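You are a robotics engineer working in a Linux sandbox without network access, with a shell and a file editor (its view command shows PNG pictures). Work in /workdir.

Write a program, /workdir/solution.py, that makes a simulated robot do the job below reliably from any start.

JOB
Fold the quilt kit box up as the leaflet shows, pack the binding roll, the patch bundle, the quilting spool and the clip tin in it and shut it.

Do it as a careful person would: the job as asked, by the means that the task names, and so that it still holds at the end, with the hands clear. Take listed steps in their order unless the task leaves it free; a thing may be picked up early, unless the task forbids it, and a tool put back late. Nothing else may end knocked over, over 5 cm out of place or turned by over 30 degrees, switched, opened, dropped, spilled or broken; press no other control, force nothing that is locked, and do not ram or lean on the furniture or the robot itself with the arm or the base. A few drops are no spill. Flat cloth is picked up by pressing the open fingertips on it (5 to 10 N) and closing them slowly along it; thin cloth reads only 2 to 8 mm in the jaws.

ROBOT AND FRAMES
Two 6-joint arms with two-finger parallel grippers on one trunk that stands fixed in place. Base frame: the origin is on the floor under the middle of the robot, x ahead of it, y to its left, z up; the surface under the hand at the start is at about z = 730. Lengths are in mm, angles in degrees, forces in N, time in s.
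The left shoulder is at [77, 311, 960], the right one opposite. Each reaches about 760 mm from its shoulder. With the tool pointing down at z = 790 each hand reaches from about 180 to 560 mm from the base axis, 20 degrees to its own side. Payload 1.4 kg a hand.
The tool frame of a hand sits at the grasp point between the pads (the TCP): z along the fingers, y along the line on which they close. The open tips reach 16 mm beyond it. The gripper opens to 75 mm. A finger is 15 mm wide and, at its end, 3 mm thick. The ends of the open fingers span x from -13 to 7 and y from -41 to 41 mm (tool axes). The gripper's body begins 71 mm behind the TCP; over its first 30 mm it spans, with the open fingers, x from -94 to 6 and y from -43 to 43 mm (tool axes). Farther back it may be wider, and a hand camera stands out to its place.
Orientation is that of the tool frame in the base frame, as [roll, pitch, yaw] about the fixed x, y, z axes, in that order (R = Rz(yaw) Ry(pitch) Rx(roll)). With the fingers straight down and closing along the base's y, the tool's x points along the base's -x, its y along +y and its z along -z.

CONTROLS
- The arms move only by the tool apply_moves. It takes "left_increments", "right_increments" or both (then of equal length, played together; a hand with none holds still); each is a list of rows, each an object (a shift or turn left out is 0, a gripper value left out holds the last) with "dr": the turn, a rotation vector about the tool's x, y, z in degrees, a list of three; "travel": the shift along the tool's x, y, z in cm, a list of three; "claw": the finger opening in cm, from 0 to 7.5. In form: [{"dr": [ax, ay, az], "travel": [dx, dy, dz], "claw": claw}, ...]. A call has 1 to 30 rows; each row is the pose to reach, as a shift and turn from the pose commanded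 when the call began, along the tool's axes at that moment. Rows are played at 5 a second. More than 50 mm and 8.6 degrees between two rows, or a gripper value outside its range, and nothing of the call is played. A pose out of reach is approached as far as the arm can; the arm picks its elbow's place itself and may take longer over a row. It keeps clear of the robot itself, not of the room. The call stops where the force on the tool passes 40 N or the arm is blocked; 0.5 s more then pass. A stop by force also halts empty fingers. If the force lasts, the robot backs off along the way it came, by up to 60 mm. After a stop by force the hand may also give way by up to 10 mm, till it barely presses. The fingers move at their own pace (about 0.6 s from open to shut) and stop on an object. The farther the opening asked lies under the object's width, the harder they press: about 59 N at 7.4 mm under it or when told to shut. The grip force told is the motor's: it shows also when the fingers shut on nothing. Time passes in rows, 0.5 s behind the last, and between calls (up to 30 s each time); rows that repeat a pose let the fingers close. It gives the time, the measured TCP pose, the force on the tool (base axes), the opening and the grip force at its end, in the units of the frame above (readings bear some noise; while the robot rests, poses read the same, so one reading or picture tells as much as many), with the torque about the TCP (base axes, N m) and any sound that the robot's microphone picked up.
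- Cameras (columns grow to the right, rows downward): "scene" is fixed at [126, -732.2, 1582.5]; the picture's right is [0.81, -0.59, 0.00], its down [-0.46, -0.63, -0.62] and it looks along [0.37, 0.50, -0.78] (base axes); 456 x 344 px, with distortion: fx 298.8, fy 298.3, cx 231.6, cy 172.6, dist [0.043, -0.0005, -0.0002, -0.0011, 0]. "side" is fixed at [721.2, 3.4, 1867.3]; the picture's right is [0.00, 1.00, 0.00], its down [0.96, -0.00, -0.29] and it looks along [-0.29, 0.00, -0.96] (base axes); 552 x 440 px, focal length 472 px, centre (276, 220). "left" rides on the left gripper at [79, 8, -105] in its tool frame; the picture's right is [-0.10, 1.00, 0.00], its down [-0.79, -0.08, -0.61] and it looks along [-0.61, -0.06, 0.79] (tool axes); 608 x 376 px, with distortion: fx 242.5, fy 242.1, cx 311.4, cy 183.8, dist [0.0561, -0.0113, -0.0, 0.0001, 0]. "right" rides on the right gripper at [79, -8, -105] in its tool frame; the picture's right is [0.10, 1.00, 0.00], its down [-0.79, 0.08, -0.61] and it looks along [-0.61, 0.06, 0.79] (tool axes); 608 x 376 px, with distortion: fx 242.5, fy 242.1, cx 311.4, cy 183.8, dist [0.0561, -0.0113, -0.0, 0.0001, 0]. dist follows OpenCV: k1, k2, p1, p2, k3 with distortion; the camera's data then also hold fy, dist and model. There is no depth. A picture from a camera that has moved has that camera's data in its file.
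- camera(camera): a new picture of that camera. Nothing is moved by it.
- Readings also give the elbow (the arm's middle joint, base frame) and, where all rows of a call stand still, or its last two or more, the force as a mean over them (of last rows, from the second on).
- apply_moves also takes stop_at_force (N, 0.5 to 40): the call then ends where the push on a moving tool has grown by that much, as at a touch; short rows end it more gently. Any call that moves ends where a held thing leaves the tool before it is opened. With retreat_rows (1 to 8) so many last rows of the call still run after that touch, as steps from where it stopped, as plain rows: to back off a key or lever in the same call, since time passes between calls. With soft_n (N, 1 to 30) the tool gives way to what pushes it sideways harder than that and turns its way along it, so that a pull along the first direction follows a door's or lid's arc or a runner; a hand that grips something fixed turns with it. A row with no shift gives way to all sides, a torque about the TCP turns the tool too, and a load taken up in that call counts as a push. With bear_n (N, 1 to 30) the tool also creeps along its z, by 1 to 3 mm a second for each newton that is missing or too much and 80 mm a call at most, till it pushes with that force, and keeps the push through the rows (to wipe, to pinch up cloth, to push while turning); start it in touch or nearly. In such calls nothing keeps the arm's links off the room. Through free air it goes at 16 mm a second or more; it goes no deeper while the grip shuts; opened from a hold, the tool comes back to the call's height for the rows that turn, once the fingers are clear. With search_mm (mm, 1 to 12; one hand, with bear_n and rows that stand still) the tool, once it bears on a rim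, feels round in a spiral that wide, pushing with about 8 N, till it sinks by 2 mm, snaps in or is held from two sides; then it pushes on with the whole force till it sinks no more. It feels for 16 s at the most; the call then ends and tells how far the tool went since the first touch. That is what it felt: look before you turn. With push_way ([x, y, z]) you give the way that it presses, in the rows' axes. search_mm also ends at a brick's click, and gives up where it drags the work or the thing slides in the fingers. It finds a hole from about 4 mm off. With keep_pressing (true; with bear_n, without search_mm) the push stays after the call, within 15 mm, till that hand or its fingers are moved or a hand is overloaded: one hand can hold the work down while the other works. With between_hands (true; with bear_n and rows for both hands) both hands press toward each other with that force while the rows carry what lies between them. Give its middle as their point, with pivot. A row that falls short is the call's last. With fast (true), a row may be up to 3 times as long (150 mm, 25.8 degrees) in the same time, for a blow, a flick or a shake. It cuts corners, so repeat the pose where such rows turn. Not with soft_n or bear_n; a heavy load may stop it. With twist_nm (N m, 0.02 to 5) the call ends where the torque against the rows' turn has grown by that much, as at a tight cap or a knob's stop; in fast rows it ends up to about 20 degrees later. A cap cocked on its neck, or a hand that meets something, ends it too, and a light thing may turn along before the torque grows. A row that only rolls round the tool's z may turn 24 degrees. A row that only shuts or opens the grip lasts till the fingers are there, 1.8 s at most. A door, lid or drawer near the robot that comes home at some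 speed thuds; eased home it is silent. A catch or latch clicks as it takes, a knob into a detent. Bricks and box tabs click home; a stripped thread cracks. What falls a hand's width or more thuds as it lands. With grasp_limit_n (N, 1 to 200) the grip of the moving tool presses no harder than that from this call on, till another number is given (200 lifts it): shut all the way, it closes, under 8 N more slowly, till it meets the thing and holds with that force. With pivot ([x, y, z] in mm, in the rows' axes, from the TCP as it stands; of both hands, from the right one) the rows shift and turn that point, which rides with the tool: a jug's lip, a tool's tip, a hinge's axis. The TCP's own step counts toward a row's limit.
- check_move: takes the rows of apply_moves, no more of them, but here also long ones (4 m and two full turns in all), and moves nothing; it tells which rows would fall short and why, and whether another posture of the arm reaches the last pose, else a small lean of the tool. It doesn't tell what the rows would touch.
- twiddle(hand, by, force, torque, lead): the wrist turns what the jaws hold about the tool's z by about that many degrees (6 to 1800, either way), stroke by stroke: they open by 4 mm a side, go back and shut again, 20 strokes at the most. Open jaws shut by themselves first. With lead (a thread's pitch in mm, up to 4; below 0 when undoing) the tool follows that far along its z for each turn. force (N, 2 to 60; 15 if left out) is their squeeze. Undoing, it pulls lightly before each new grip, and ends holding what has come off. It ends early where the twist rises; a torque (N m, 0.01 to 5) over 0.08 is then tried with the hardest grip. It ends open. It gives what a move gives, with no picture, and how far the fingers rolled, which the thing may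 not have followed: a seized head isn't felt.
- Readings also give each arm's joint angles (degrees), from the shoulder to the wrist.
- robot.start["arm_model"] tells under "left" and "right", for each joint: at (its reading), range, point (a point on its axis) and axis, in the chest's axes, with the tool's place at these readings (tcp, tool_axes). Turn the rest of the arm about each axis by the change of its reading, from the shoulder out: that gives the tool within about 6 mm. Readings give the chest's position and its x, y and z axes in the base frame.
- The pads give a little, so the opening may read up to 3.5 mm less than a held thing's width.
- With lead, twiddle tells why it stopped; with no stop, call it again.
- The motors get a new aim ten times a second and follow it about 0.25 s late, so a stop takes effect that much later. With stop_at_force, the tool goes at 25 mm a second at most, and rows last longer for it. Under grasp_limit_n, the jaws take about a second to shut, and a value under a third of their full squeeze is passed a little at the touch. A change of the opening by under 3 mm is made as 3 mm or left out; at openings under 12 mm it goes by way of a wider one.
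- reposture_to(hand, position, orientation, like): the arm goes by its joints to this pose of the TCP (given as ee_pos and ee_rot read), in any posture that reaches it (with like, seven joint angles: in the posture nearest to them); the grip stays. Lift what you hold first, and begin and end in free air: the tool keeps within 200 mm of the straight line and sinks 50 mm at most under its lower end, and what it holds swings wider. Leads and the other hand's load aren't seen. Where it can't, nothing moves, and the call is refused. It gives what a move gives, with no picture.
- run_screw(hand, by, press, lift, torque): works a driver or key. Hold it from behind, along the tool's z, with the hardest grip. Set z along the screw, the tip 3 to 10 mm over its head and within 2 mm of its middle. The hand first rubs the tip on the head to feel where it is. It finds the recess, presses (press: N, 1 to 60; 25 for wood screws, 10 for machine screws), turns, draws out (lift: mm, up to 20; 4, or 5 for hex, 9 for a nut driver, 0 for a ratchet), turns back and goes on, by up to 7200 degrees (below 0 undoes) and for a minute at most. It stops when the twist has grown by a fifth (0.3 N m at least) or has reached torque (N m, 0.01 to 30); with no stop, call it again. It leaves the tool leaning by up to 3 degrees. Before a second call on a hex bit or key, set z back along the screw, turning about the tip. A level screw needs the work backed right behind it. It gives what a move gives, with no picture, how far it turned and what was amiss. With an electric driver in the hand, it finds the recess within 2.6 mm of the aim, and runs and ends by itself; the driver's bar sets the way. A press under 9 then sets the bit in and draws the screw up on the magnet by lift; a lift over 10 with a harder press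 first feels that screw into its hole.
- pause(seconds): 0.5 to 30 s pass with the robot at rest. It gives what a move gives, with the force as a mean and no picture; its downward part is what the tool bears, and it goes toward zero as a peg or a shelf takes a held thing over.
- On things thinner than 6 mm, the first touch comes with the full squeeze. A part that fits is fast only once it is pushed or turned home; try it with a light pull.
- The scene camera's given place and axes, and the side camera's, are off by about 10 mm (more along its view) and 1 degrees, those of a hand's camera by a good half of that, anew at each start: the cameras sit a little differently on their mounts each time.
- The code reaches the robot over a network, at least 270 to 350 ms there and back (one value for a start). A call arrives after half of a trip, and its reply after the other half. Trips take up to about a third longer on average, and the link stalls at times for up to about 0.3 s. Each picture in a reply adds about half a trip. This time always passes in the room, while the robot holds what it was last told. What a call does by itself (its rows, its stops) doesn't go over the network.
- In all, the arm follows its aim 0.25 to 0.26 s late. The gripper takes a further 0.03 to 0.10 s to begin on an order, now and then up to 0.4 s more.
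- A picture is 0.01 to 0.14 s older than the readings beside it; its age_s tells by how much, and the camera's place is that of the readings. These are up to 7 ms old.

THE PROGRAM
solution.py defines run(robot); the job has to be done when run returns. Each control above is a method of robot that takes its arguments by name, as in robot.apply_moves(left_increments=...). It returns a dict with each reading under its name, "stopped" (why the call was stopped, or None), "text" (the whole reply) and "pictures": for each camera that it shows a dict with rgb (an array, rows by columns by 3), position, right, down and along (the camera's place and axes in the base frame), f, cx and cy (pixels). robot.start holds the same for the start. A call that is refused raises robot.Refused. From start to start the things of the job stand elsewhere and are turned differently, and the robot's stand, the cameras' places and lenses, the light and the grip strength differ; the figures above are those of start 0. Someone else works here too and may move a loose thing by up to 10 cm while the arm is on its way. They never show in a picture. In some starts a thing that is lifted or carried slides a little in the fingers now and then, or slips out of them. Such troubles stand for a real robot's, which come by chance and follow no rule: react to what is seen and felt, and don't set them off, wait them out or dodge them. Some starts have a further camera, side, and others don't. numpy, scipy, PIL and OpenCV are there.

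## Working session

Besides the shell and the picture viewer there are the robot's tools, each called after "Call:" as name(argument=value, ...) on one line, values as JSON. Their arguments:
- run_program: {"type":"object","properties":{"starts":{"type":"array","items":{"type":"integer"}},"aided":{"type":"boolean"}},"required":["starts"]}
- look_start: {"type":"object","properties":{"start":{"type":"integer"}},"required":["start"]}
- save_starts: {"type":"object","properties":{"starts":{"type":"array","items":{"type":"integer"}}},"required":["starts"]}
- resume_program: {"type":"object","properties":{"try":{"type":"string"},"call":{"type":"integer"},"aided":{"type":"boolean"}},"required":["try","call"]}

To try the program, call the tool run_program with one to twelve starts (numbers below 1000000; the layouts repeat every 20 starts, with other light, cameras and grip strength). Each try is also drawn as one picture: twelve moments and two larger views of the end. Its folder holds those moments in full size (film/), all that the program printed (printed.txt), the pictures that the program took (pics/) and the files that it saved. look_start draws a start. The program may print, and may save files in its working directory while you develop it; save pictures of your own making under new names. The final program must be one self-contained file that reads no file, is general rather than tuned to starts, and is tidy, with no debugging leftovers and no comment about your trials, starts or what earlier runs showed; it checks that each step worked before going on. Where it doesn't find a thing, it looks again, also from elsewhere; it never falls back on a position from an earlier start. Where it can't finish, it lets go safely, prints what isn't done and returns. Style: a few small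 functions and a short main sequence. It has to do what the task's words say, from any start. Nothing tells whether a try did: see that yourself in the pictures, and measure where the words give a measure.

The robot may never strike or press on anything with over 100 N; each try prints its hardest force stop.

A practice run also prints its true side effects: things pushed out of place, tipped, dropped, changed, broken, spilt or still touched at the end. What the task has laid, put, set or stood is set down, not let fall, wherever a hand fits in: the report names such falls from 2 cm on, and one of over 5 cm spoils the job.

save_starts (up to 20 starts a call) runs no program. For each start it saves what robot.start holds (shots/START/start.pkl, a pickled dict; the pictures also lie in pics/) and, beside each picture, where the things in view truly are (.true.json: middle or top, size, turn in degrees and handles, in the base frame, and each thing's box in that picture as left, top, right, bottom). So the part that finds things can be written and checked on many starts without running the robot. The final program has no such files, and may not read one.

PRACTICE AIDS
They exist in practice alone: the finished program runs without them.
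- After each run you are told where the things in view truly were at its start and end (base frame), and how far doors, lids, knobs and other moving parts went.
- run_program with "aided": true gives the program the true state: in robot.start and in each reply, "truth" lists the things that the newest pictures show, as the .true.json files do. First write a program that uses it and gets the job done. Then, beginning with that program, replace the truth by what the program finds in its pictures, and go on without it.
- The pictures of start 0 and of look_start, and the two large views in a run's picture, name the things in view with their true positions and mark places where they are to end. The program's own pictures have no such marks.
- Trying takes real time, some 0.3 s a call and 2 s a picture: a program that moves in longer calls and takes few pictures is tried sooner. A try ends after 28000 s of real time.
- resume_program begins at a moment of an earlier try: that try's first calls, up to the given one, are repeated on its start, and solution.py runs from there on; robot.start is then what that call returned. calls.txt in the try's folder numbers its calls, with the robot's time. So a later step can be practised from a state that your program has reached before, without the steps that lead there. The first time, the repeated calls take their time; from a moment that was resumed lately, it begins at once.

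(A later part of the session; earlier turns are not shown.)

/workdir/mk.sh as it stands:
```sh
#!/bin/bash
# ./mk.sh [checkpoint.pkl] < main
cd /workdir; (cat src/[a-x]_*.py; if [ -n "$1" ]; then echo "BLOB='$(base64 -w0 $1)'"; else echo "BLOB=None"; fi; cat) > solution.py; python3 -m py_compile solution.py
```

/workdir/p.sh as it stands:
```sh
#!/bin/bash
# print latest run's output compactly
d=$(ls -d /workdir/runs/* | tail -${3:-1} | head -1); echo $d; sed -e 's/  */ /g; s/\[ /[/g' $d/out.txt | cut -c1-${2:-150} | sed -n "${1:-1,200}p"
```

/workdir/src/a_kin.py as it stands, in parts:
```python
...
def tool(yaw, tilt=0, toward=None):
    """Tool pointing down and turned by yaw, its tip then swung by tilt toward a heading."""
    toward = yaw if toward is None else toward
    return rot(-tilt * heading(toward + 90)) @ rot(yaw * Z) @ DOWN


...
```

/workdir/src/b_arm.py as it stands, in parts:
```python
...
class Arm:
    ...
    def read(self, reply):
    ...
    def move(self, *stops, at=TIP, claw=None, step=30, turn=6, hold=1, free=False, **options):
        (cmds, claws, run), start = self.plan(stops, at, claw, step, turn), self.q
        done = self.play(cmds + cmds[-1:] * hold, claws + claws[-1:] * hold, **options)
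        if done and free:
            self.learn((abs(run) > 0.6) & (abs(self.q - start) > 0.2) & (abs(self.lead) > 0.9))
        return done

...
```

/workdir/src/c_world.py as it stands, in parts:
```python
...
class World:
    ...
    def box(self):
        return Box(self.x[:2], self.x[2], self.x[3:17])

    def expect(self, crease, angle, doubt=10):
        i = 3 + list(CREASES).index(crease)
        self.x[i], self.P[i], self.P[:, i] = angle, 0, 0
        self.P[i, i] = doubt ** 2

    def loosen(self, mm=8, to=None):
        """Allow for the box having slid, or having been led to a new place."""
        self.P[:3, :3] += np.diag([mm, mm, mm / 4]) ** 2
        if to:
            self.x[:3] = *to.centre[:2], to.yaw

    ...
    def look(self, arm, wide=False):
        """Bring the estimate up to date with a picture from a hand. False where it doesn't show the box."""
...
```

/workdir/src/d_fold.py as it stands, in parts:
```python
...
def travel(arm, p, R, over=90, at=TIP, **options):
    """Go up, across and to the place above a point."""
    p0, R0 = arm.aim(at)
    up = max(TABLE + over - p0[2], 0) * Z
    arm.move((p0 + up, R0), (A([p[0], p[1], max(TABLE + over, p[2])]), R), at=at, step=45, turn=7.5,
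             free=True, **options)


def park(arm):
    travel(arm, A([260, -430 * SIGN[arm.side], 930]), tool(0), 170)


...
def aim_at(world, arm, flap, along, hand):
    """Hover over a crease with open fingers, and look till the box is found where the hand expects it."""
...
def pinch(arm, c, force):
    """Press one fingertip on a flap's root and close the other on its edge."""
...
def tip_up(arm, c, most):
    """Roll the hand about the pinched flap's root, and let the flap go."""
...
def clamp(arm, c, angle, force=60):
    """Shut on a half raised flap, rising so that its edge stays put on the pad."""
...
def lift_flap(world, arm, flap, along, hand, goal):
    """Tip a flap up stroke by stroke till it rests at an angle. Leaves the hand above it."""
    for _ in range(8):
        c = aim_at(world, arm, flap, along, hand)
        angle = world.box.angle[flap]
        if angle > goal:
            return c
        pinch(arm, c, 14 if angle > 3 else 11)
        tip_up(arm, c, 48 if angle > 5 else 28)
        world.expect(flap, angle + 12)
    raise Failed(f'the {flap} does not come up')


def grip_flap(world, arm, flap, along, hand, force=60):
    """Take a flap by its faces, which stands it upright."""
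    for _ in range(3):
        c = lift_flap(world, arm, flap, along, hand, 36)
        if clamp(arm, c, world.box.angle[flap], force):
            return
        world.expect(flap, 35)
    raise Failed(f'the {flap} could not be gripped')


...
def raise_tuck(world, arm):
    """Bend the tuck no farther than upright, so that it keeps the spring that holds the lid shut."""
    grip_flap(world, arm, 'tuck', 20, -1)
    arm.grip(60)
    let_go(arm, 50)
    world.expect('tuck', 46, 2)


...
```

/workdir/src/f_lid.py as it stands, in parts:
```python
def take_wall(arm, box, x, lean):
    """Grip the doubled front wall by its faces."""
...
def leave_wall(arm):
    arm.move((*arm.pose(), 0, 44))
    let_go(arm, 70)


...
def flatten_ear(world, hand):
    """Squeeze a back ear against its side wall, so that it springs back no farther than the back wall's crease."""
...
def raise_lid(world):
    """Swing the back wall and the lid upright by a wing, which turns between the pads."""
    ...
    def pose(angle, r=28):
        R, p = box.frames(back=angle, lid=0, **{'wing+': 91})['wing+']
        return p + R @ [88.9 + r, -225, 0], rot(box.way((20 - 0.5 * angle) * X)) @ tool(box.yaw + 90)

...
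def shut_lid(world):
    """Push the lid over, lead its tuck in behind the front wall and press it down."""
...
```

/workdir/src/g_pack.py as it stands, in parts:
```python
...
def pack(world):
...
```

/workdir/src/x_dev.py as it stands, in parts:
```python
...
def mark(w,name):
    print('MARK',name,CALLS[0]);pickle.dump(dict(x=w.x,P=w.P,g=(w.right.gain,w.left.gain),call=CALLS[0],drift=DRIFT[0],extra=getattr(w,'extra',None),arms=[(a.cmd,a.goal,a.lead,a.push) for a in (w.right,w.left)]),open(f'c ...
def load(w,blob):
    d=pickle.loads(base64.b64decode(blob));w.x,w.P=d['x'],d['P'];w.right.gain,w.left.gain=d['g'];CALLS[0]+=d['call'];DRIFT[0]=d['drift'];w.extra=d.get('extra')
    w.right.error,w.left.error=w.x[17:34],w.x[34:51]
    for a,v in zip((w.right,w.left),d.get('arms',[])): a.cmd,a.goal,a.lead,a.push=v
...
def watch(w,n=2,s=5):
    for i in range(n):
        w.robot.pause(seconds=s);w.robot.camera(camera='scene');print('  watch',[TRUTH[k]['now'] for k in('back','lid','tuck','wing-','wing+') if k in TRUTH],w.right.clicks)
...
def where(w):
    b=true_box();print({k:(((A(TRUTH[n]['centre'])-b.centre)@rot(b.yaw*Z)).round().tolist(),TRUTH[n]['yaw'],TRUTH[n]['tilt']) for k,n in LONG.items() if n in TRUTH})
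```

```bash
cd /workdir && cat src/c_things.py && ls runs/095_start16/*.pkl && ./p.sh 1,200 170 | tail -50
```

```text
# Colours as log(red / green), log(blue / green).
HUES = {'spool': (0.24, -0.8), 'roll': (0.55, 0), 'bundle': (-0.22, 0.24), 'tin': (-0.54, -0.26),
        'board': (0.19, -0.32), 'table': (-0.24, -0.13), 'grey': (0, -0.02)}
# Width, length, height, corner radius, and the heights between which the colour shows.
SIZES = {'spool': (28, 28, 34, 14, (3, 21)), 'roll': (48, 48, 30, 24, (1, 30)),
         'bundle': (52, 53, 21, 2, (3, 21)), 'tin': (43, 61, 19, 7, (13, 19))}
BOARD = 8.0
WAYS = A([heading(a) for a in np.arange(7.5, 360, 15)])


class Thing:
    """One of the things to pack: the middle of its foot, and its turn."""

    def __init__(self, name, foot, yaw):
        self.name, self.foot, self.yaw = name, foot, yaw
        self.width, self.length, self.height, self.corner, self.band = SIZES[name]

    def outline(self):
        core = A([self.width / 2 - self.corner, self.length / 2 - self.corner, 0])
        return self.foot + (np.sign(WAYS) * core + WAYS * self.corner) @ rot(self.yaw * Z).T

    def coloured(self, eye):
        """Points that span what an eye sees of its colour. The spool's wooden end hides the far half of the thread."""
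        points = self.outline()
        if self.name == 'spool':
            way = heading(atan(*(eye - self.foot)[1::-1]))
            points = points - np.minimum((points - self.foot) @ way, 0)[:, None] * way
        return np.vstack([points + z * Z for z in self.band])


class Scene:
    """A picture sorted by colour, and where it was taken from."""

    def __init__(self, picture, eye, axes):
        self.picture, self.eye, self.axes = picture, eye, axes
        light = np.log(cv2.GaussianBlur(picture.rgb, (0, 0), 0.8) + 2)
        self.hues = norm((light[..., ::2] - light[..., 1:2])[:, :, None] - A(list(HUES.values()))).argmin(2)

    def patch(self, hue, z):
        """The pixels of a colour, and the places at a height over the work area that they show."""
        mask = cv2.morphologyEx((self.hues == list(HUES).index(hue)).astype('u1'), cv2.MORPH_OPEN, np.ones((3, 3)))
        pixels = np.argwhere(mask)[:, ::-1]
        rays = np.c_[(pixels - self.picture.middle) / self.picture.focal, np.ones(len(pixels))] @ self.axes.T
        places = self.eye + rays * (z - self.eye[2]) / np.minimum(rays[:, 2:], -1e-3)
        near = (abs(places[:, :2] - [450, 100]) < [290, 380]).all(1)
        return pixels[near], places[near]

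    def find(self, name):
        """The thing of that name and how far its outline misses the picture, or None."""
        pixels, places = self.patch(name, TABLE + BOARD + np.mean(SIZES[name][4]))
        if len(pixels) < 40:
            return None
        middle = max(places[::len(places) // 40], key=lambda p: (norm(places - p) < 35).sum())
        for _ in range(3):
            own = norm(places - middle) < SIZES[name][1]
            middle = places[own].mean(0)
        if own.sum() < 40:
            return None
        on_board = (norm(self.patch('board', TABLE + BOARD)[1] - middle) < 60).sum() > (2 if name == 'spool' else 0.6) * own.sum()
        spans = (pixels[own] @ WAYS[:, :2].T).max(0) + 1.8

        def thing(v):
            return Thing(name, A([v[0], v[1], TABLE + BOARD * on_board]), v[2])

        def misses(v):
            drawn = self.picture.pixels(thing(v).coloured(self.eye), self.eye, self.axes)
            return ((drawn @ WAYS[:, :2].T).max(0) - spans) * norm(middle - self.eye) / self.picture.focal[0]

        best = min((least_squares(misses, [*middle[:2], yaw], loss='soft_l1', max_nfev=20) for yaw in (5, 50, 95, 140)),
                   key=lambda fit: fit.cost)
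        return thing(best.x), abs(best.fun).mean()
runs/095_start16/ck_wings.pkl
runs/095_start16/log.pkl
410 dragged r [-88.7 -227.6 1.7] F [3. -2. -4.] w 2.0 g 48 d [0.5 -1.1 -0.3] 1
411 bend 50 r [-83.4 -230. -1. ] F [-6. 1. 6.] w 2.0 g 49 wing-=138 d [6.5 -2.1 0.2] 
412 done r [-76.8 -231.8 63.1] F [-0. 2. -3.] w 25.4 g 0 wing-=71 d [3.5 -1.1 1.4] 
414 look r 46 0 [385.7 -130.9 -0.8] moved [5.2 -0.2 1.3] d [-1.7 -0.9 0.1] back ear-=60(71) back ear+=59(66) wing+=40(47)
419 root r [-44.4 -230. 1.8] F [-0. -1. 21.] w 74.9 g 0 d [-1.7 -0.9 0.1] 
421 score 105 r [-48.8 -230.7 3.6] F [-3. -1. 21.] w 47.2 g 0 wing-=109 d [-2.7 -1.9 -0.4] 
422 score 125 r [-51. -230.7 3.9] F [-7. 0. 20.] w 37.1 g 0 wing-=123 d [-2.7 -1.9 -0.4] 
423 score 140 r [-52.3 -231.2 3.9] F [-6. 2. 20.] w 28.9 g 0 wing-=133 d [-2.7 -1.9 -0.4] 
424 score 155 r [-53.5 -231.9 4. ] F [6. -2. 15.] w 21.1 g 0 wing-=147 d [-2.7 -1.9 -0.4] 
425 score 178 r [-57.9 -231.6 9. ] F [5. -2. 24.] w 17.6 g 16 d [-2.7 -1.9 0.1] 
427 scored r [-77.2 -230.9 79.8] F [4. 0. 1.] w 74.5 g 0 wing-=86 d [-2.7 -1.9 0.1] 
429 look r 38 2 [377.2 -131.6 0.3] moved [-8.5 -0.8 1.1] d [5.8 -1.1 -1.1] back ear-=60(71) wing-=90(86) back ear+=59(66)
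434 clamp 45 r [80.8 -225.2 12.6] F [7. -0. -2.] w 2.0 g 59 wing+=87 d [-9.2 -0.1 -0.4] 1
435 dragged r [80.2 -225.1 1. ] F [-6. 2. 2.] w 2.0 g 59 d [-9.2 -0.1 0.1] 1
436 bend 54 r [86. -227.4 1.1] F [1. -1. 9.] w 2.0 g 59 wing+=143 d [-8.2 -2.1 0.2] 
437 done r [78.4 -231.7 51.7] F [-1. -1. -3.] w 26.1 g 0 wing+=74 d [-5.2 -8.1 -2.2] 
439 look r 38 0 [371.5 -138.5 -1.3] moved [-5.6 -6.9 -1.6] d [0.4 -1.3 -0.6] back ear-=60(71) wing-=90(86) back ear+=59(66)
442 root r [44.2 -230.7 2.5] F [1. 0. 20.] w 74.5 g 0 d [0.4 -1.3 -0.6] 
444 score 105 r [44. -230.1 3. ] F [-0. 1. 23.] w 48.0 g 0 wing+=110 d [1.4 -1.3 -0.6] 
445 score 125 r [45.8 -230.5 3.8] F [2. 1. 22.] w 36.3 g 0 wing+=126 d [1.4 -1.3 -0.6] 
446 score 140 r [46.5 -230.5 3.8] F [2. 1. 20.] w 30.0 g 0 wing+=134 d [1.4 -1.3 -0.6] 
447 score 155 r [47.4 -228.4 3.8] F [2. -0. 12.] w 22.6 g 0 wing+=148 d [1.4 -1.3 -0.6] 
448 score 178 r [48.5 -228.2 4. ] F [-4. -0. 21.] w 16.8 g 1 wing+=172 d [1.4 -1.3 -0.6] 
450 scored r [76. -230.8 73.3] F [-0. -1. -4.] w 74.9 g 0 wing+=95 d [-0.6 -2.3 -1.1] 
MARK wings 450
452 look r 74 0 [371.4 -142.3 -2.3] moved [-0.1 -3.8 -1. ] d [-0.5 1.5 -0.1] back ear-=60(71) wing-=90(86) back ear+=59(66) wing+=99(95)
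456 pinch r [-16.5 -288.3 2.3] F [4. -5. 13.] w 46.0 g 8 d [-0.5 0.5 -0.1] 
459 roll 28 r [-16. -291.7 3.3] F [3. -1. 17.] w 25.0 g 0 tuck=7 d [0.5 1.5 -0.1] 
462 look r 66 0 [372.3 -140.4 -2.3] moved [0.9 1.9 0. ] d [-0.3 -0.3 -0.1] tuck=1(7) back ear-=60(70) wing-=90(86) back ear+=59(66) wing+=99(95)
468 pinch r [-17. -288.3 2.1] F [5. -5. 14.] w 45.6 g 10 d [-0.3 -0.3 -0.1] 
471 roll 28 r [-16.5 -291.4 3.6] F [1. -4. 18.] w 38.6 g 7 tuck=32 d [-0.3 3.7 -0.1] 
474 look r 68 0 [372.7 -136.7 -2.3] moved [0.4 3.8 -0.1] d [-0.8 -0.1 -0. ] tuck=4(10) back ear-=60(70) wing-=90(86) back ear+=59(66) wing+=100(95)
480 pinch r [-18.2 -289.4 2.2] F [4. -5. 13.] w 44.9 g 10 tuck=11 d [-0.8 -1.1 -0. ] 
483 roll 28 r [-17.9 -292.7 3.7] F [1. -5. 17.] w 38.2 g 12 tuck=42 d [-0.8 1.9 -0. ] 
486 look r 66 0 [373.5 -133.6 -2.4] moved [0.8 3.1 -0.1] d [-1.6 -1.2 0. ] tuck=9(16) back ear-=60(70) wing-=90(86) back ear+=59(66) wing+=100(95)
489 pinch r [-18.2 -291. 2.4] F [4. -5. 13.] w 42.5 g 9 tuck=18 d [-1.6 -1.2 0. ] 
492 roll 48 r [-18.7 -294.1 5.1] F [-2. -6. 17.] w 36.3 g 10 tuck=70 d [-1.6 -1.2 0. ] 
495 look r 50 0 [374.6 -129. -2.9] moved [1.1 4.6 -0.5] d [-2.7 -2.8 0.4] tuck=29(33) back ear-=60(70) wing-=90(86) back ear+=59(66) wing+=100(95)
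499 pinch r [-17.8 -292.8 2.4] F [1. -3. 13.] w 25.0 g 2 tuck=55 d [-1.7 -3.8 0.4] 
500 roll 32 r [-17.7 -292.4 3. ] F [2. -5. 12.] w 19.5 g 0 tuck=82 d [-1.7 -3.8 0.4] 
503 look r 62 0 [374.3 -127.6 -2.7] moved [-0.4 1.4 0.2] d [-2.3 -2.2 0.2] tuck=34(41) back ear-=60(70) wing-=89(86) back ear+=59(66) wing+=100(95)
506 pinch r [-19.1 -289.8 2.4] F [2. -3. 13.] w 25.4 g 2 tuck=59 d [-1.3 -3.2 0.2] 
506 roll 16 r [-19.1 -289.8 2.4] F [2. -3. 13.] w 25.4 g 2 d [-1.3 -3.2 0.2] 
509 look r 62 0 [373.5 -124.9 -2.8] moved [-0.8 2.7 -0. ] d [-1.5 -2.9 0.4] tuck=34(41) back ear-=60(70) wing-=89(86) back ear+=59(66) wing+=100(95)
515 pinch r [-17. -289.8 2.4] F [1. -2. 13.] w 25.7 g 2 d [-1.5 -3.9 0.4] 
515 roll 16 r [-17. -289.8 2.4] F [1. -2. 13.] w 25.7 g 2 d [-1.5 -3.9 0.4] 
518 look r 63 0 [373.2 -123. -2.8] moved [-0.3 1.9 0. ] d [-2.2 -2.8 0.4] tuck=34(41) back ear-=60(70) wing-=89(86) back ear+=59(66) wing+=100(95)
521 pinch r [-18.5 -289.5 2.3] F [4. -4. 14.] w 25.7 g 2 d [-2.2 -3.8 0.4] 
522 roll 32 r [-18.1 -289.2 2.9] F [3. -3. 13.] w 19.9 g 0 tuck=86 d [-2.2 -3.8 0.4] 
FAILED the tuck does not come up
```

View /workdir/runs/095_start16/v503.jpg

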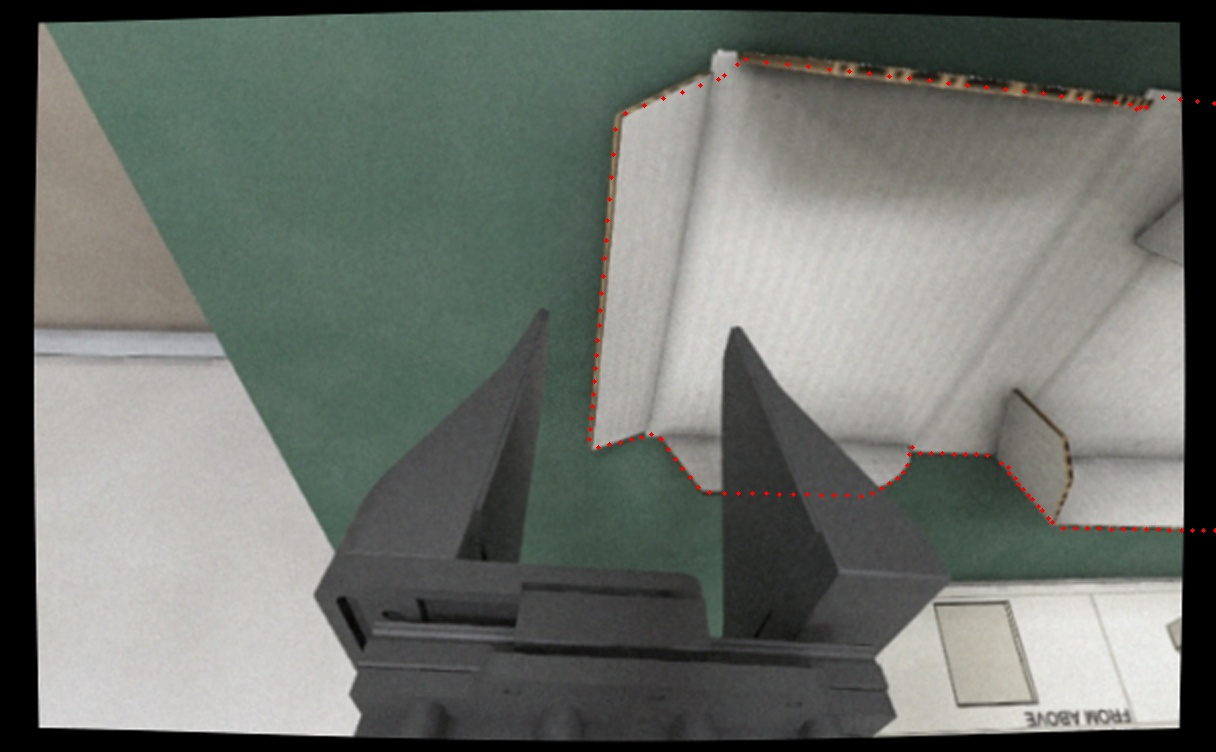

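```bash
cd /workdir; ls runs | tail -3; du -sh runs
```

```text
093_start16
094_start16
095_start16
433M	runs
```

```bash
cd /workdir && python3 - <<'E'
import re
s=open('src/d_fold.py').read()
s=s.replace('''    for _ in range(8):
        c = aim_at(world, arm, flap, along, hand)
        angle = world.box.angle[flap]
        if angle > goal:
            return c
        pinch(arm, c, 14 if angle > 3 else 11)
        tip_up(arm, c, 48 if angle > 5 else 28)
        world.expect(flap, angle + 12)
''','''    for stroke in range(8):
        c = aim_at(world, arm, flap, along, hand)
        angle = world.box.angle[flap]
        if angle > goal:
            return c
        begun = angle > 4 or stroke > 1
        pinch(arm, c, 14 if begun else 11)
        tip_up(arm, c, 48 if begun else 28)
        world.expect(flap, angle + 12)
''')
s=s.replace("c = lift_flap(world, arm, flap, along, hand, 36)","c = lift_flap(world, arm, flap, along, hand, 31 if flap == 'tuck' else 35)")
s=s.replace("if clamp(arm, c, world.box.angle[flap], force):","if clamp(arm, c, max(world.box.angle[flap], 37), force):")
open('src/d_fold.py','w').write(s)
E
./mk.sh runs/095_start16/ck_wings.pkl <<'E'
def main(w):
    R,L=w.right,w.left
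    raise_tuck(w,R)
    travel(R,w.box(-60,-120,190),tool(0),claw=75);w.loosen();w.look(R)
    mark(w,'tuck')
    take_wall(L,w.box,-60,15);L.move((*L.pose(),-8*Z))
    flatten_ear(w,-1);flatten_ear(w,1)
    raise_lid(w)
    leave_wall(L)
    travel(L,w.box(0,200,130),tool(-30))
    travel(R,w.box(-60,-200,260),tool(-20));w.loosen();w.look(R);park(R)
    mark(w,'lid')
    pack(w);where(w)
    mark(w,'packed')
    shut_lid(w)
    watch(w,2)
E
```

```text
(no output)
```

Call:
resume_program(try="095_start16", call=450, aided=true)

```text
start 16: the program ran to its end; ended at 1251 s after 216 calls; force stops 0; side effects: none; picture: runs/096_start16/film.png
truly, at the start (base frame, mm): quilt kit box middle [431.0, -170.0, 731.0], turned 176.0 degrees; binding roll middle [299.0, 189.0, 753.0], turned -90.0 degrees; quilt kit box inside top [431.0, -172.0, 733.0], turned 176.0 degrees; patch bundle middle [423.0, 125.0, 749.0], turned -86.0 degrees; quilting spool middle [326.0, 117.0, 755.0], turned -90.0 degrees; clip tin middle [401.0, 195.0, 747.0], turned -93.0 degrees; quilt kit box right front ear middle [321.0, -52.0, 731.0], turned to -0.0 degrees (shut 90.0, open 0.0); quilt kit box right side middle [313.0, -161.0, 731.0], turned to 0.0 degrees (shut 90.0, open 0.0); parts board middle [361.0, 157.0, 734.0], turned -90.0 degrees; quilt kit box front wall middle [439.0, -61.0, 731.0], turned to -0.0 degrees (shut 90.0, open 0.0); quilt kit box right back ear middle [305.0, -270.0, 731.0], turned to 0.0 degrees (shut 90.0, open 0.0); quilt kit box wall top middle [441.0, -33.0, 731.0], turned to -0.0 degrees (shut 90.0, open 0.0); quilt kit box inner wall middle [444.0, -5.0, 731.0], turned to -0.0 degrees (shut 90.0, open 0.0); quilt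 kit box back wall middle [423.0, -279.0, 731.0], turned to -0.0 degrees (shut 90.0, open 0.0); quilt kit box right lid wing middle [307.0, -378.0, 731.0], turned to 0.0 degrees (shut 90.0, open 0.0); quilt kit box left front ear middle [558.0, -69.0, 731.0], turned to -0.0 degrees (shut 90.0, open 0.0)
truly, at the end (base frame, mm): quilt kit box middle [373.0, -113.0, 731.0], turned 177.0 degrees; binding roll middle [413.0, -95.0, 748.0], turned -127.0 degrees; quilt kit box inside top [373.0, -114.0, 733.0], turned 177.0 degrees; patch bundle middle [410.0, -150.0, 744.0], turned -93.0 degrees; quilting spool middle [338.0, -83.0, 750.0], turned -130.0 degrees; clip tin middle [334.0, -143.0, 742.0], turned 177.0 degrees; quilt kit box lid middle [367.0, -222.0, 849.0], turned to 44.1 degrees (shut 90.0, open 0.0); quilt kit box wall top middle [377.0, -32.0, 782.0], turned to 88.7 degrees (shut 90.0, open 0.0); quilt kit box inner wall middle [377.0, -36.0, 757.0], turned to 90.5 degrees (shut 90.0, open 0.0); quilt kit box front wall middle [377.0, -29.0, 757.0], turned to 89.4 degrees (shut 90.0, open 0.0); quilt kit box lid flap middle [368.0, -199.0, 940.0], turned to 49.2 degrees (shut 90.0, open 0.0); quilt kit box right lid wing middle [278.0, -198.0, 851.0], turned to 86.6 degrees (shut 90.0, open 0.0); quilt kit box left lid wing middle [457.0, -207.0, 851.0], turned to 89.2 degrees (shut 90.0, open 0.0); quilt kit box back wall middle [368.0, -213.0, 751.0], turned to 50.5 degrees (shut 90.0, open 0.0); quilt kit box left side middle [466.0, -118.0, 757.0], turned to 90.7 degrees (shut 90.0, open 0.0); quilt kit box right back ear middle [303.0, -190.0, 757.0], turned to 89.3 degrees (shut 90.0, open 0.0)
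truly, parts that move: quilt kit box right front ear turns from 90 (shut) to 0 (open) degrees: -0 at the start, -0 to -0 on the way, -0 at the end; quilt kit box right side turns from 90 (shut) to 0 (open) degrees: 0 at the start, 0 to 89.9 on the way, 89.8 at the end; quilt kit box front wall turns from 90 (shut) to 0 (open) degrees: -0 at the start, -0 to 90.5 on the way, 89.4 at the end; quilt kit box right back ear turns from 90 (shut) to 0 (open) degrees: 0 at the start, 0 to 171.4 on the way, 89.3 at the end; quilt kit box wall top turns from 90 (shut) to 0 (open) degrees: -0 at the start, -0 to 90.4 on the way, 88.7 at the end; quilt kit box inner wall turns from 90 (shut) to 0 (open) degrees: -0 at the start, -0 to 91.1 on the way, 90.5 at the end; quilt kit box back wall turns from 90 (shut) to 0 (open) degrees: -0 at the start, -0.1 to 90.5 on the way, 50.5 at the end; quilt kit box right lid wing turns from 90 (shut) to 0 (open) degrees: 0 at the start, 0 to 148.3 on the way, 86.6 at the end
```

```bash
cd /workdir && ./p.sh 1,300 170 | grep -v ' ear r\|down l\|gripped l\|score 1[0-5]\|view\|set l\|pinch\|root\|dragged'
```

```text
/workdir/runs/096_start16
452 look r 76 0 [371.3 -142.3 -2.3] moved [-0.2 -3.8 -0.9] d [-0.3 1.6 -0.1] back ear-=60(71) wing-=90(86) back ear+=59(66) wing+=98(95)
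460 roll 28 r [-17.2 -291.7 3.3] F [-0. -1. 17.] w 19.9 g 0 tuck=6 d [0.7 3.6 -0.1] 
463 look r 66 0 [372.3 -139. -2.2] moved [1. 3.3 0.1] d [-0.4 0.2 -0.2] tuck=0(6) back ear-=60(70) wing-=90(86) back ear+=59(66) wing+=99(95)
470 roll 19 r [-16.9 -292.4 2.8] F [3. -3. 12.] w 30.0 g 0 tuck=8 d [-0.4 2.2 -0.2] 
473 look r 67 0 [372.5 -134.6 -2.2] moved [0.1 4.4 -0. ] d [-0.5 -0.2 -0.2] tuck=2(8) back ear-=60(70) wing-=90(86) back ear+=59(66) wing+=99(95)
482 roll 48 r [-16.6 -293.4 4.9] F [-2. -6. 18.] w 37.8 g 9 tuck=60 d [-0.5 0.8 -0.2] 
485 look r 56 0 [373.1 -130. -2.9] moved [0.6 4.5 -0.7] d [-1.1 -1.8 0.3] tuck=24(27) back ear-=60(70) wing-=90(86) back ear+=59(66) wing+=99(95)
494 roll 48 r [-18.2 -293.8 5.3] F [-2. -6. 18.] w 32.8 g 8 tuck=83 d [-1.1 -1.8 0.3] 
497 look r 64 0 [374.1 -127.4 -3. ] moved [1. 2.6 -0.1] d [-2.1 -2.4 -0.1] tuck=33(40) back ear-=60(70) wing-=90(86) back ear+=59(66) wing+=100(95)
501 clamp 37 r [-16.7 -290.9 28.1] F [4. -3. 1.] w 2.0 g 58 tuck=90 d [-2.1 1.6 -0.1] 
505 look r 201 0 [372.9 -114.4 -3.1] moved [-1.2 13. -0.2] d [0.1 -1.4 0.1] tuck=44(47) back ear-=60(70) wing-=90(86) back ear+=59(66) wing+=99(95)
MARK tuck 505
511 wall l [-59.2 80. 22.7] F [6. -6. 0.] w 9.0 g 37 front=90 inner=91 tuck=47 d [1.1 -0.4 0.1] 
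535 look r 72 0 [373.8 -114.9 -2.5] moved [0.9 -0.5 0.7] d [0.2 1.1 0.1] tuck=44(47) back ear-=88(92) wing-=90(86) wing+=99(95)
540 wing r [88.3 -226.6 27.8] F [6. -1. -0.] w 2.3 g 18 wing+=90 d [-0.8 1.1 -0.1] 
541 lid 8 r [88.4 -223.8 42. ] F [5. -2. -4.] w 2.3 g 18 back=4 d [-0.8 1.1 -0.1] 1
542 lid 19 r [88.3 -214.7 68. ] F [-0. -2. -6.] w 2.7 g 20 back=14 d [0.2 1.1 0.1] 2
543 lid 30 r [90. -198.6 93.3] F [1. -2. -7.] w 2.7 g 19 back=23 d [0.2 1.1 0.1] 2
544 lid 41 r [91.2 -179.5 113.2] F [3. -2. -7.] w 2.7 g 19 back=34 d [0.2 2.1 0.6] 2
545 lid 52 r [90.4 -149.5 134.3] F [-8. -4. -3.] w 2.7 g 20 back=48 wing+=92 d [0.2 2.1 0.6] 2
546 lid 63 r [90.5 -126.4 141.8] F [-6. -6. -3.] w 2.7 g 19 back=58 lid=2 d [0.2 3.1 0.6] 2
547 lid 74 r [90.1 -98.8 146.1] F [-6. -6. -2.] w 2.7 g 20 back=69 d [0.2 5.1 0.7] 1
548 lid 85 r [90.9 -70.7 146.3] F [-6. -8. -2.] w 2.7 g 19 back=81 d [0.2 7.1 1.2] 1
REACH right [460.3 -160.3 868.6] [33.4 59.9 47.9 88.2 112.8 -52.2] -1.1872197282195032
549 lid 96 r [91.6 -43.8 140.9] F [-7. -12. -2.] w 2.7 g 18 back=90 wing+=90 d [1.2 9.1 1.8] 
550 lid 75 r [86.8 -93.9 145.2] F [7. 4. 0.] w 2.3 g 18 back=70 lid=9 d [-2.8 0.1 -0.1] 1
551 lid 55 r [85.5 -139.3 132.7] F [7. 2. 0.] w 2.7 g 19 back=51 lid=11 d [-3.8 0.1 -0.6] 
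552 lid 40 r [86. -171. 116.1] F [7. 3. 1.] w 2.7 g 19 back=37 d [-3.8 0.1 -0.6] 
554 off r [85.3 -132.2 148.9] F [0. -0. -3.] w 69.8 g 0 back=30 lid=-0 d [-3.8 0.1 0.1] 
559 look r 168 0 [370.9 -115.6 -2.7] moved [-2.8 -0.7 -0.3] d [-1. 0.9 0.4] back=35(30) lid=-6(-0) tuck=43(47) back ear-=87(92) wing-=90(86) wing+=99(89)
MARK lid 560
{'spool': ([-35.0, 28.0, 20.0], -129.0, 0), 'roll': ([39.0, 20.0, 18.0], -126.0, 0), 'bundle': ([38.0, -35.0, 14.0], -92.0, 0), 'tin': ([-37.0, -31.0, 12.0], 177.0, 0)}
MARK packed 621
623 look l 44 0 [371.2 -115.9 -2.7] moved [0.3 -0.3 0.1] d [-1.3 1.2 0.3] back=36(30) lid=-7(-0) tuck=43(47) back ear-=86(92) wing-=90(86) back ear+=85(90) wing+=98(89)
629 hold l [-0.5 78.4 54.9] F [-0. 4. 18.] w 0.0 g 33 d [-1.3 1.2 0.3] 
632 shut 29 [1.2 2.6 2.4] [0.1 0.4 0.8] r [-1.3 -276.8 66. ] F [5. -3. -2.] w 0.0 g 38 tuck=63 d [-1.3 1.2 0.3] 
633 shut 45 [-1.8 2.8 2.1] [-0. 0.7 1.4] r [1.7 -237. 111.9] F [-0. -2. -3.] w 0.0 g 38 back=43 tuck=50 d [-1.3 1.2 0.3] 
634 shut 61 [1.3 1.6 0.4] [0.2 1. 1.4] r [-1.4 -184.6 148.6] F [-1. -1. -4.] w 0.0 g 37 back=58 lid=2 tuck=48 d [-1.3 1.2 0.3] 
635 shut 77 [1.2 1.3 0.3] [0.3 1.3 1.3] r [-1.3 -125.6 170.4] F [6. -3. 0.] w 0.0 g 38 back=74 lid=4 d [-1.3 1.2 0.3] 
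636 shut 93 [0.8 -0.5 -1.2] [0.5 1.4 1. ] r [-0.9 -79.4 176.4] F [6. -2. 1.] w 0.0 g 38 back=88 lid=6 d [-1.3 1.2 0.3] 
637 shut 109 [1.7 0.8 -0.5] [0.7 1.7 0.7] r [-1.8 -47. 169.5] F [5. -1. 1.] w 0.0 g 38 back=90 lid=17 d [-1.3 1.2 0.3] 
638 shut 125 [1.2 -2.5 -5.2] [1. 1.8 -0.5] r [-1.5 -13. 158.9] F [-7. -3. -0.] w 0.0 g 38 lid=33 d [-1.3 1.2 0.3] 
639 shut 134 [1. -4.4 -4.5] [1.2 1.3 -1.4] r [-1.3 4. 146.1] F [-7. -3. -1.] w 0.0 g 38 lid=43 d [-1.3 1.2 0.3] 
640 shut 142 [-1. -2.5 -4.9] [1.3 1.3 -2.5] r [0.7 14. 133.8] F [0. -0. 5.] w 0.0 g 38 lid=50 d [-1.3 1.2 0.3] 
641 shut 150 [-2.7 -1.6 -1.7] [1. 1.2 -2.7] r [2.4 23. 116.4] F [0. -0. 4.] w 0.0 g 38 lid=58 d [-1.3 1.2 0.3] 
MARK over 641
643 on tuck l [-2.1 81.6 107.8] F [1. -0. 5.] w 0.0 g 34 lid=65 tuck=54 d [-1.3 1.2 0.3] 
648 back r [1.1 -109.2 3.4] F [-1. -2. 19.] w 69.8 g 0 d [-1.3 1.2 0.3] 
MARK back 648
649 tuck 24 66 [2.7 -0.2 -0.7] [0.3 -2.2 -1.6] l [-2.7 77.3 98.6] F [-1. 4. 5.] w 0.0 g 34 back=86 lid=72 d [-0.3 -0.8 -0.4] 
650 tuck 23 80 [2.1 1.4 -1.9] [0.4 -4.1 -1.8] l [-2. 69.6 92.2] F [-8. 7. 3.] w 0.0 g 34 tuck=67 d [-0.3 -5.8 -0.4] 
651 tuck 22 93 [2.3 0.8 -3. ] [0.7 -6.3 -2.4] l [-2.3 65.2 87.4] F [-8. 9. 4.] w 0.0 g 34 tuck=83 d [-0.3 -5.8 -0.4] 
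652 tuck 21 103 [-2.3 -1.7 -2.4] [0.5 -7.6 -3. ] l [2.2 63.7 82.8] F [-7. 10. 4.] w 0.0 g 34 lid=79 back ear-=89 wing-=88 d [-0.3 -5.8 -0.4] 
653 tuck 17 103 [-5.7 0.8 1.1] [-0.2 -7. -2.5] l [5.7 63. 68.6] F [1. 2. 2.] w 0.0 g 34 lid=68 tuck=93 d [-0.3 -5.8 -0.4] 
654 tuck 13 101 [-0.8 13. -3.6] [-0.5 -3.3 -1.3] l [1.3 52.5 62.6] F [1. -0. 4.] w 0.0 g 34 back=73 lid=46 tuck=49 d [0.7 4.2 -0.4] 
MARK in 654
655 off l [-1.3 55.1 101.8] F [-7. 4. 2.] w 0.0 g 34 d [0.7 4.2 -0.4] 
656 press [2.2 -1.8 4.5] [0.2 -0. -0.9] l [-2.3 57.7 80.5] F [1. -0. 3.] w 0.0 g 34 d [0.7 4.2 -0.4] 
657 press [3.3 -4.2 8.9] [0.3 -0.1 -1.3] l [-3.5 60. 66.1] F [0. 0. 3.] w 0.0 g 34 d [0.7 4.2 -0.4] 
658 press [3.1 -5.5 10.4] [0.4 -0.3 -1.4] l [-3.4 61.4 54.5] F [-1. 1. 3.] w 0.0 g 34 d [0.7 4.2 -0.4] 
659 press [1.5 -4. 8.9] [0.3 -0.2 -1.6] l [-1.7 59.9 45.1] F [-1. -0. 3.] w 0.0 g 34 d [0.7 4.2 -0.4] 
660 press [1.6 -4.4 10.3] [0.2 -0.1 -1.6] l [-1.8 60.3 42.6] F [-1. 0. 4.] w 0.0 g 34 d [0.7 4.2 -0.4] 
 watch [50.5, 44.1, 49.2, 86.6, 89.2] 0
 watch [50.5, 44.1, 49.2, 86.6, 89.2] 0
```

```bash
cd /workdir && cat lg.py; cat > t.py <<'E'
import pickle,glob,sys
d=sorted(glob.glob('runs/*'))[-1]
L=pickle.load(open(d+'/log.pkl','rb'))
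for e in L[-int(sys.argv[1]):]:
    o=e['o'];T={t['name'].replace('quilt kit box','').strip():t for t in o.get('truth') or []}
    print(round(o['clock']),e['side'][0],{k:(T[k].get('now'),T[k]['centre']) for k in('back wall','lid','lid flap') if k in T},T.get('',{}).get('centre'),T.get('',{}).get('tilt'))
E
python3 t.py 16
```

```text
import pickle,sys,glob,numpy as np
np.set_printoptions(precision=1,suppress=True,linewidth=200)
d=sorted(glob.glob('runs/*'))[-int(sys.argv[1])];L=pickle.load(open(d+'/log.pkl','rb'));keys=sys.argv[2].split(',')
for i,e in enumerate(L):
    o=e['o'];t={x['name'][14:]:x for x in o.get('truth') or []}
    print(i,e['side'][0],round(o['clock'],1),'L',np.array(o['left_ee_pos']),np.array(o['left_force']).round(),'R',np.array(o['right_ee_pos']),np.array(o['right_force']).round(),o['right_opening'],[t[k]['now'] if k in t else None for k in keys],{k:v for k,v in o.items() if 'sound' in k or 'heard' in k})
1214 r {'back wall': (90.3, [368.0, -200.0, 757.0]), 'lid': (65.1, [371.0, -128.0, 815.0]), 'lid flap': (54.4, [375.0, -39.0, 837.0])} [371.0, -116.0, 731.0] 0
1217 r {'back wall': (90.2, [368.0, -200.0, 757.0]), 'lid': (65.1, [371.0, -128.0, 815.0]), 'lid flap': (54.3, [375.0, -39.0, 837.0])} [371.0, -116.0, 731.0] 0
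1218 l {'back wall': (86.1, [368.0, -204.0, 757.0]), 'lid': (72.3, [371.0, -132.0, 810.0]), 'lid flap': (54.3, [375.0, -41.0, 828.0])} [372.0, -118.0, 731.0] 0
1220 l {'back wall': (85.8, [368.0, -209.0, 757.0]), 'lid': (73.3, [371.0, -137.0, 810.0]), 'lid flap': (66.8, [376.0, -49.0, 823.0])} [372.0, -123.0, 731.0] 0
1221 l {'back wall': (85.8, [368.0, -209.0, 757.0]), 'lid': (73.7, [371.0, -137.0, 809.0]), 'lid flap': (83.2, [376.0, -53.0, 818.0])} [372.0, -123.0, 731.0] 0
1222 l {'back wall': (86.0, [368.0, -209.0, 757.0]), 'lid': (78.8, [372.0, -134.0, 802.0]), 'lid flap': (83.9, [376.0, -51.0, 804.0])} [372.0, -123.0, 731.0] 0
1223 l {'back wall': (86.0, [368.0, -209.0, 757.0]), 'lid': (68.5, [371.0, -139.0, 815.0]), 'lid flap': (93.0, [375.0, -60.0, 830.0])} [372.0, -123.0, 731.0] 0
1225 l {'back wall': (73.4, [368.0, -204.0, 756.0]), 'lid': (46.0, [370.0, -172.0, 848.0]), 'lid flap': (49.3, [373.0, -113.0, 921.0])} [373.0, -113.0, 731.0] 0
1227 l {'back wall': (73.2, [368.0, -204.0, 756.0]), 'lid': (46.2, [370.0, -172.0, 848.0]), 'lid flap': (49.3, [373.0, -114.0, 921.0])} [373.0, -113.0, 731.0] 0
1228 l {'back wall': (73.2, [368.0, -204.0, 756.0]), 'lid': (46.2, [370.0, -172.0, 848.0]), 'lid flap': (49.3, [373.0, -114.0, 921.0])} [373.0, -113.0, 731.0] 0
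1230 l {'back wall': (73.2, [368.0, -204.0, 756.0]), 'lid': (46.2, [370.0, -172.0, 848.0]), 'lid flap': (49.3, [373.0, -114.0, 921.0])} [373.0, -113.0, 731.0] 0
1231 l {'back wall': (73.2, [368.0, -204.0, 756.0]), 'lid': (46.2, [370.0, -172.0, 848.0]), 'lid flap': (49.3, [373.0, -114.0, 921.0])} [373.0, -113.0, 731.0] 0
1233 l {'back wall': (73.2, [368.0, -204.0, 756.0]), 'lid': (46.2, [370.0, -172.0, 848.0])} [373.0, -113.0, 731.0] 0
1234 l {'back wall': (73.2, [368.0, -204.0, 756.0]), 'lid': (46.2, [370.0, -172.0, 848.0])} [373.0, -113.0, 731.0] 0
1236 l {'back wall': (73.2, [368.0, -204.0, 756.0]), 'lid': (46.2, [370.0, -172.0, 848.0]), 'lid flap': (49.3, [373.0, -114.0, 921.0])} [373.0, -113.0, 731.0] 0
1239 r {'back wall': (50.5, [368.0, -213.0, 751.0]), 'lid': (44.1, [367.0, -222.0, 849.0]), 'lid flap': (49.2, [368.0, -199.0, 940.0])} [373.0, -113.0, 731.0] 0
```

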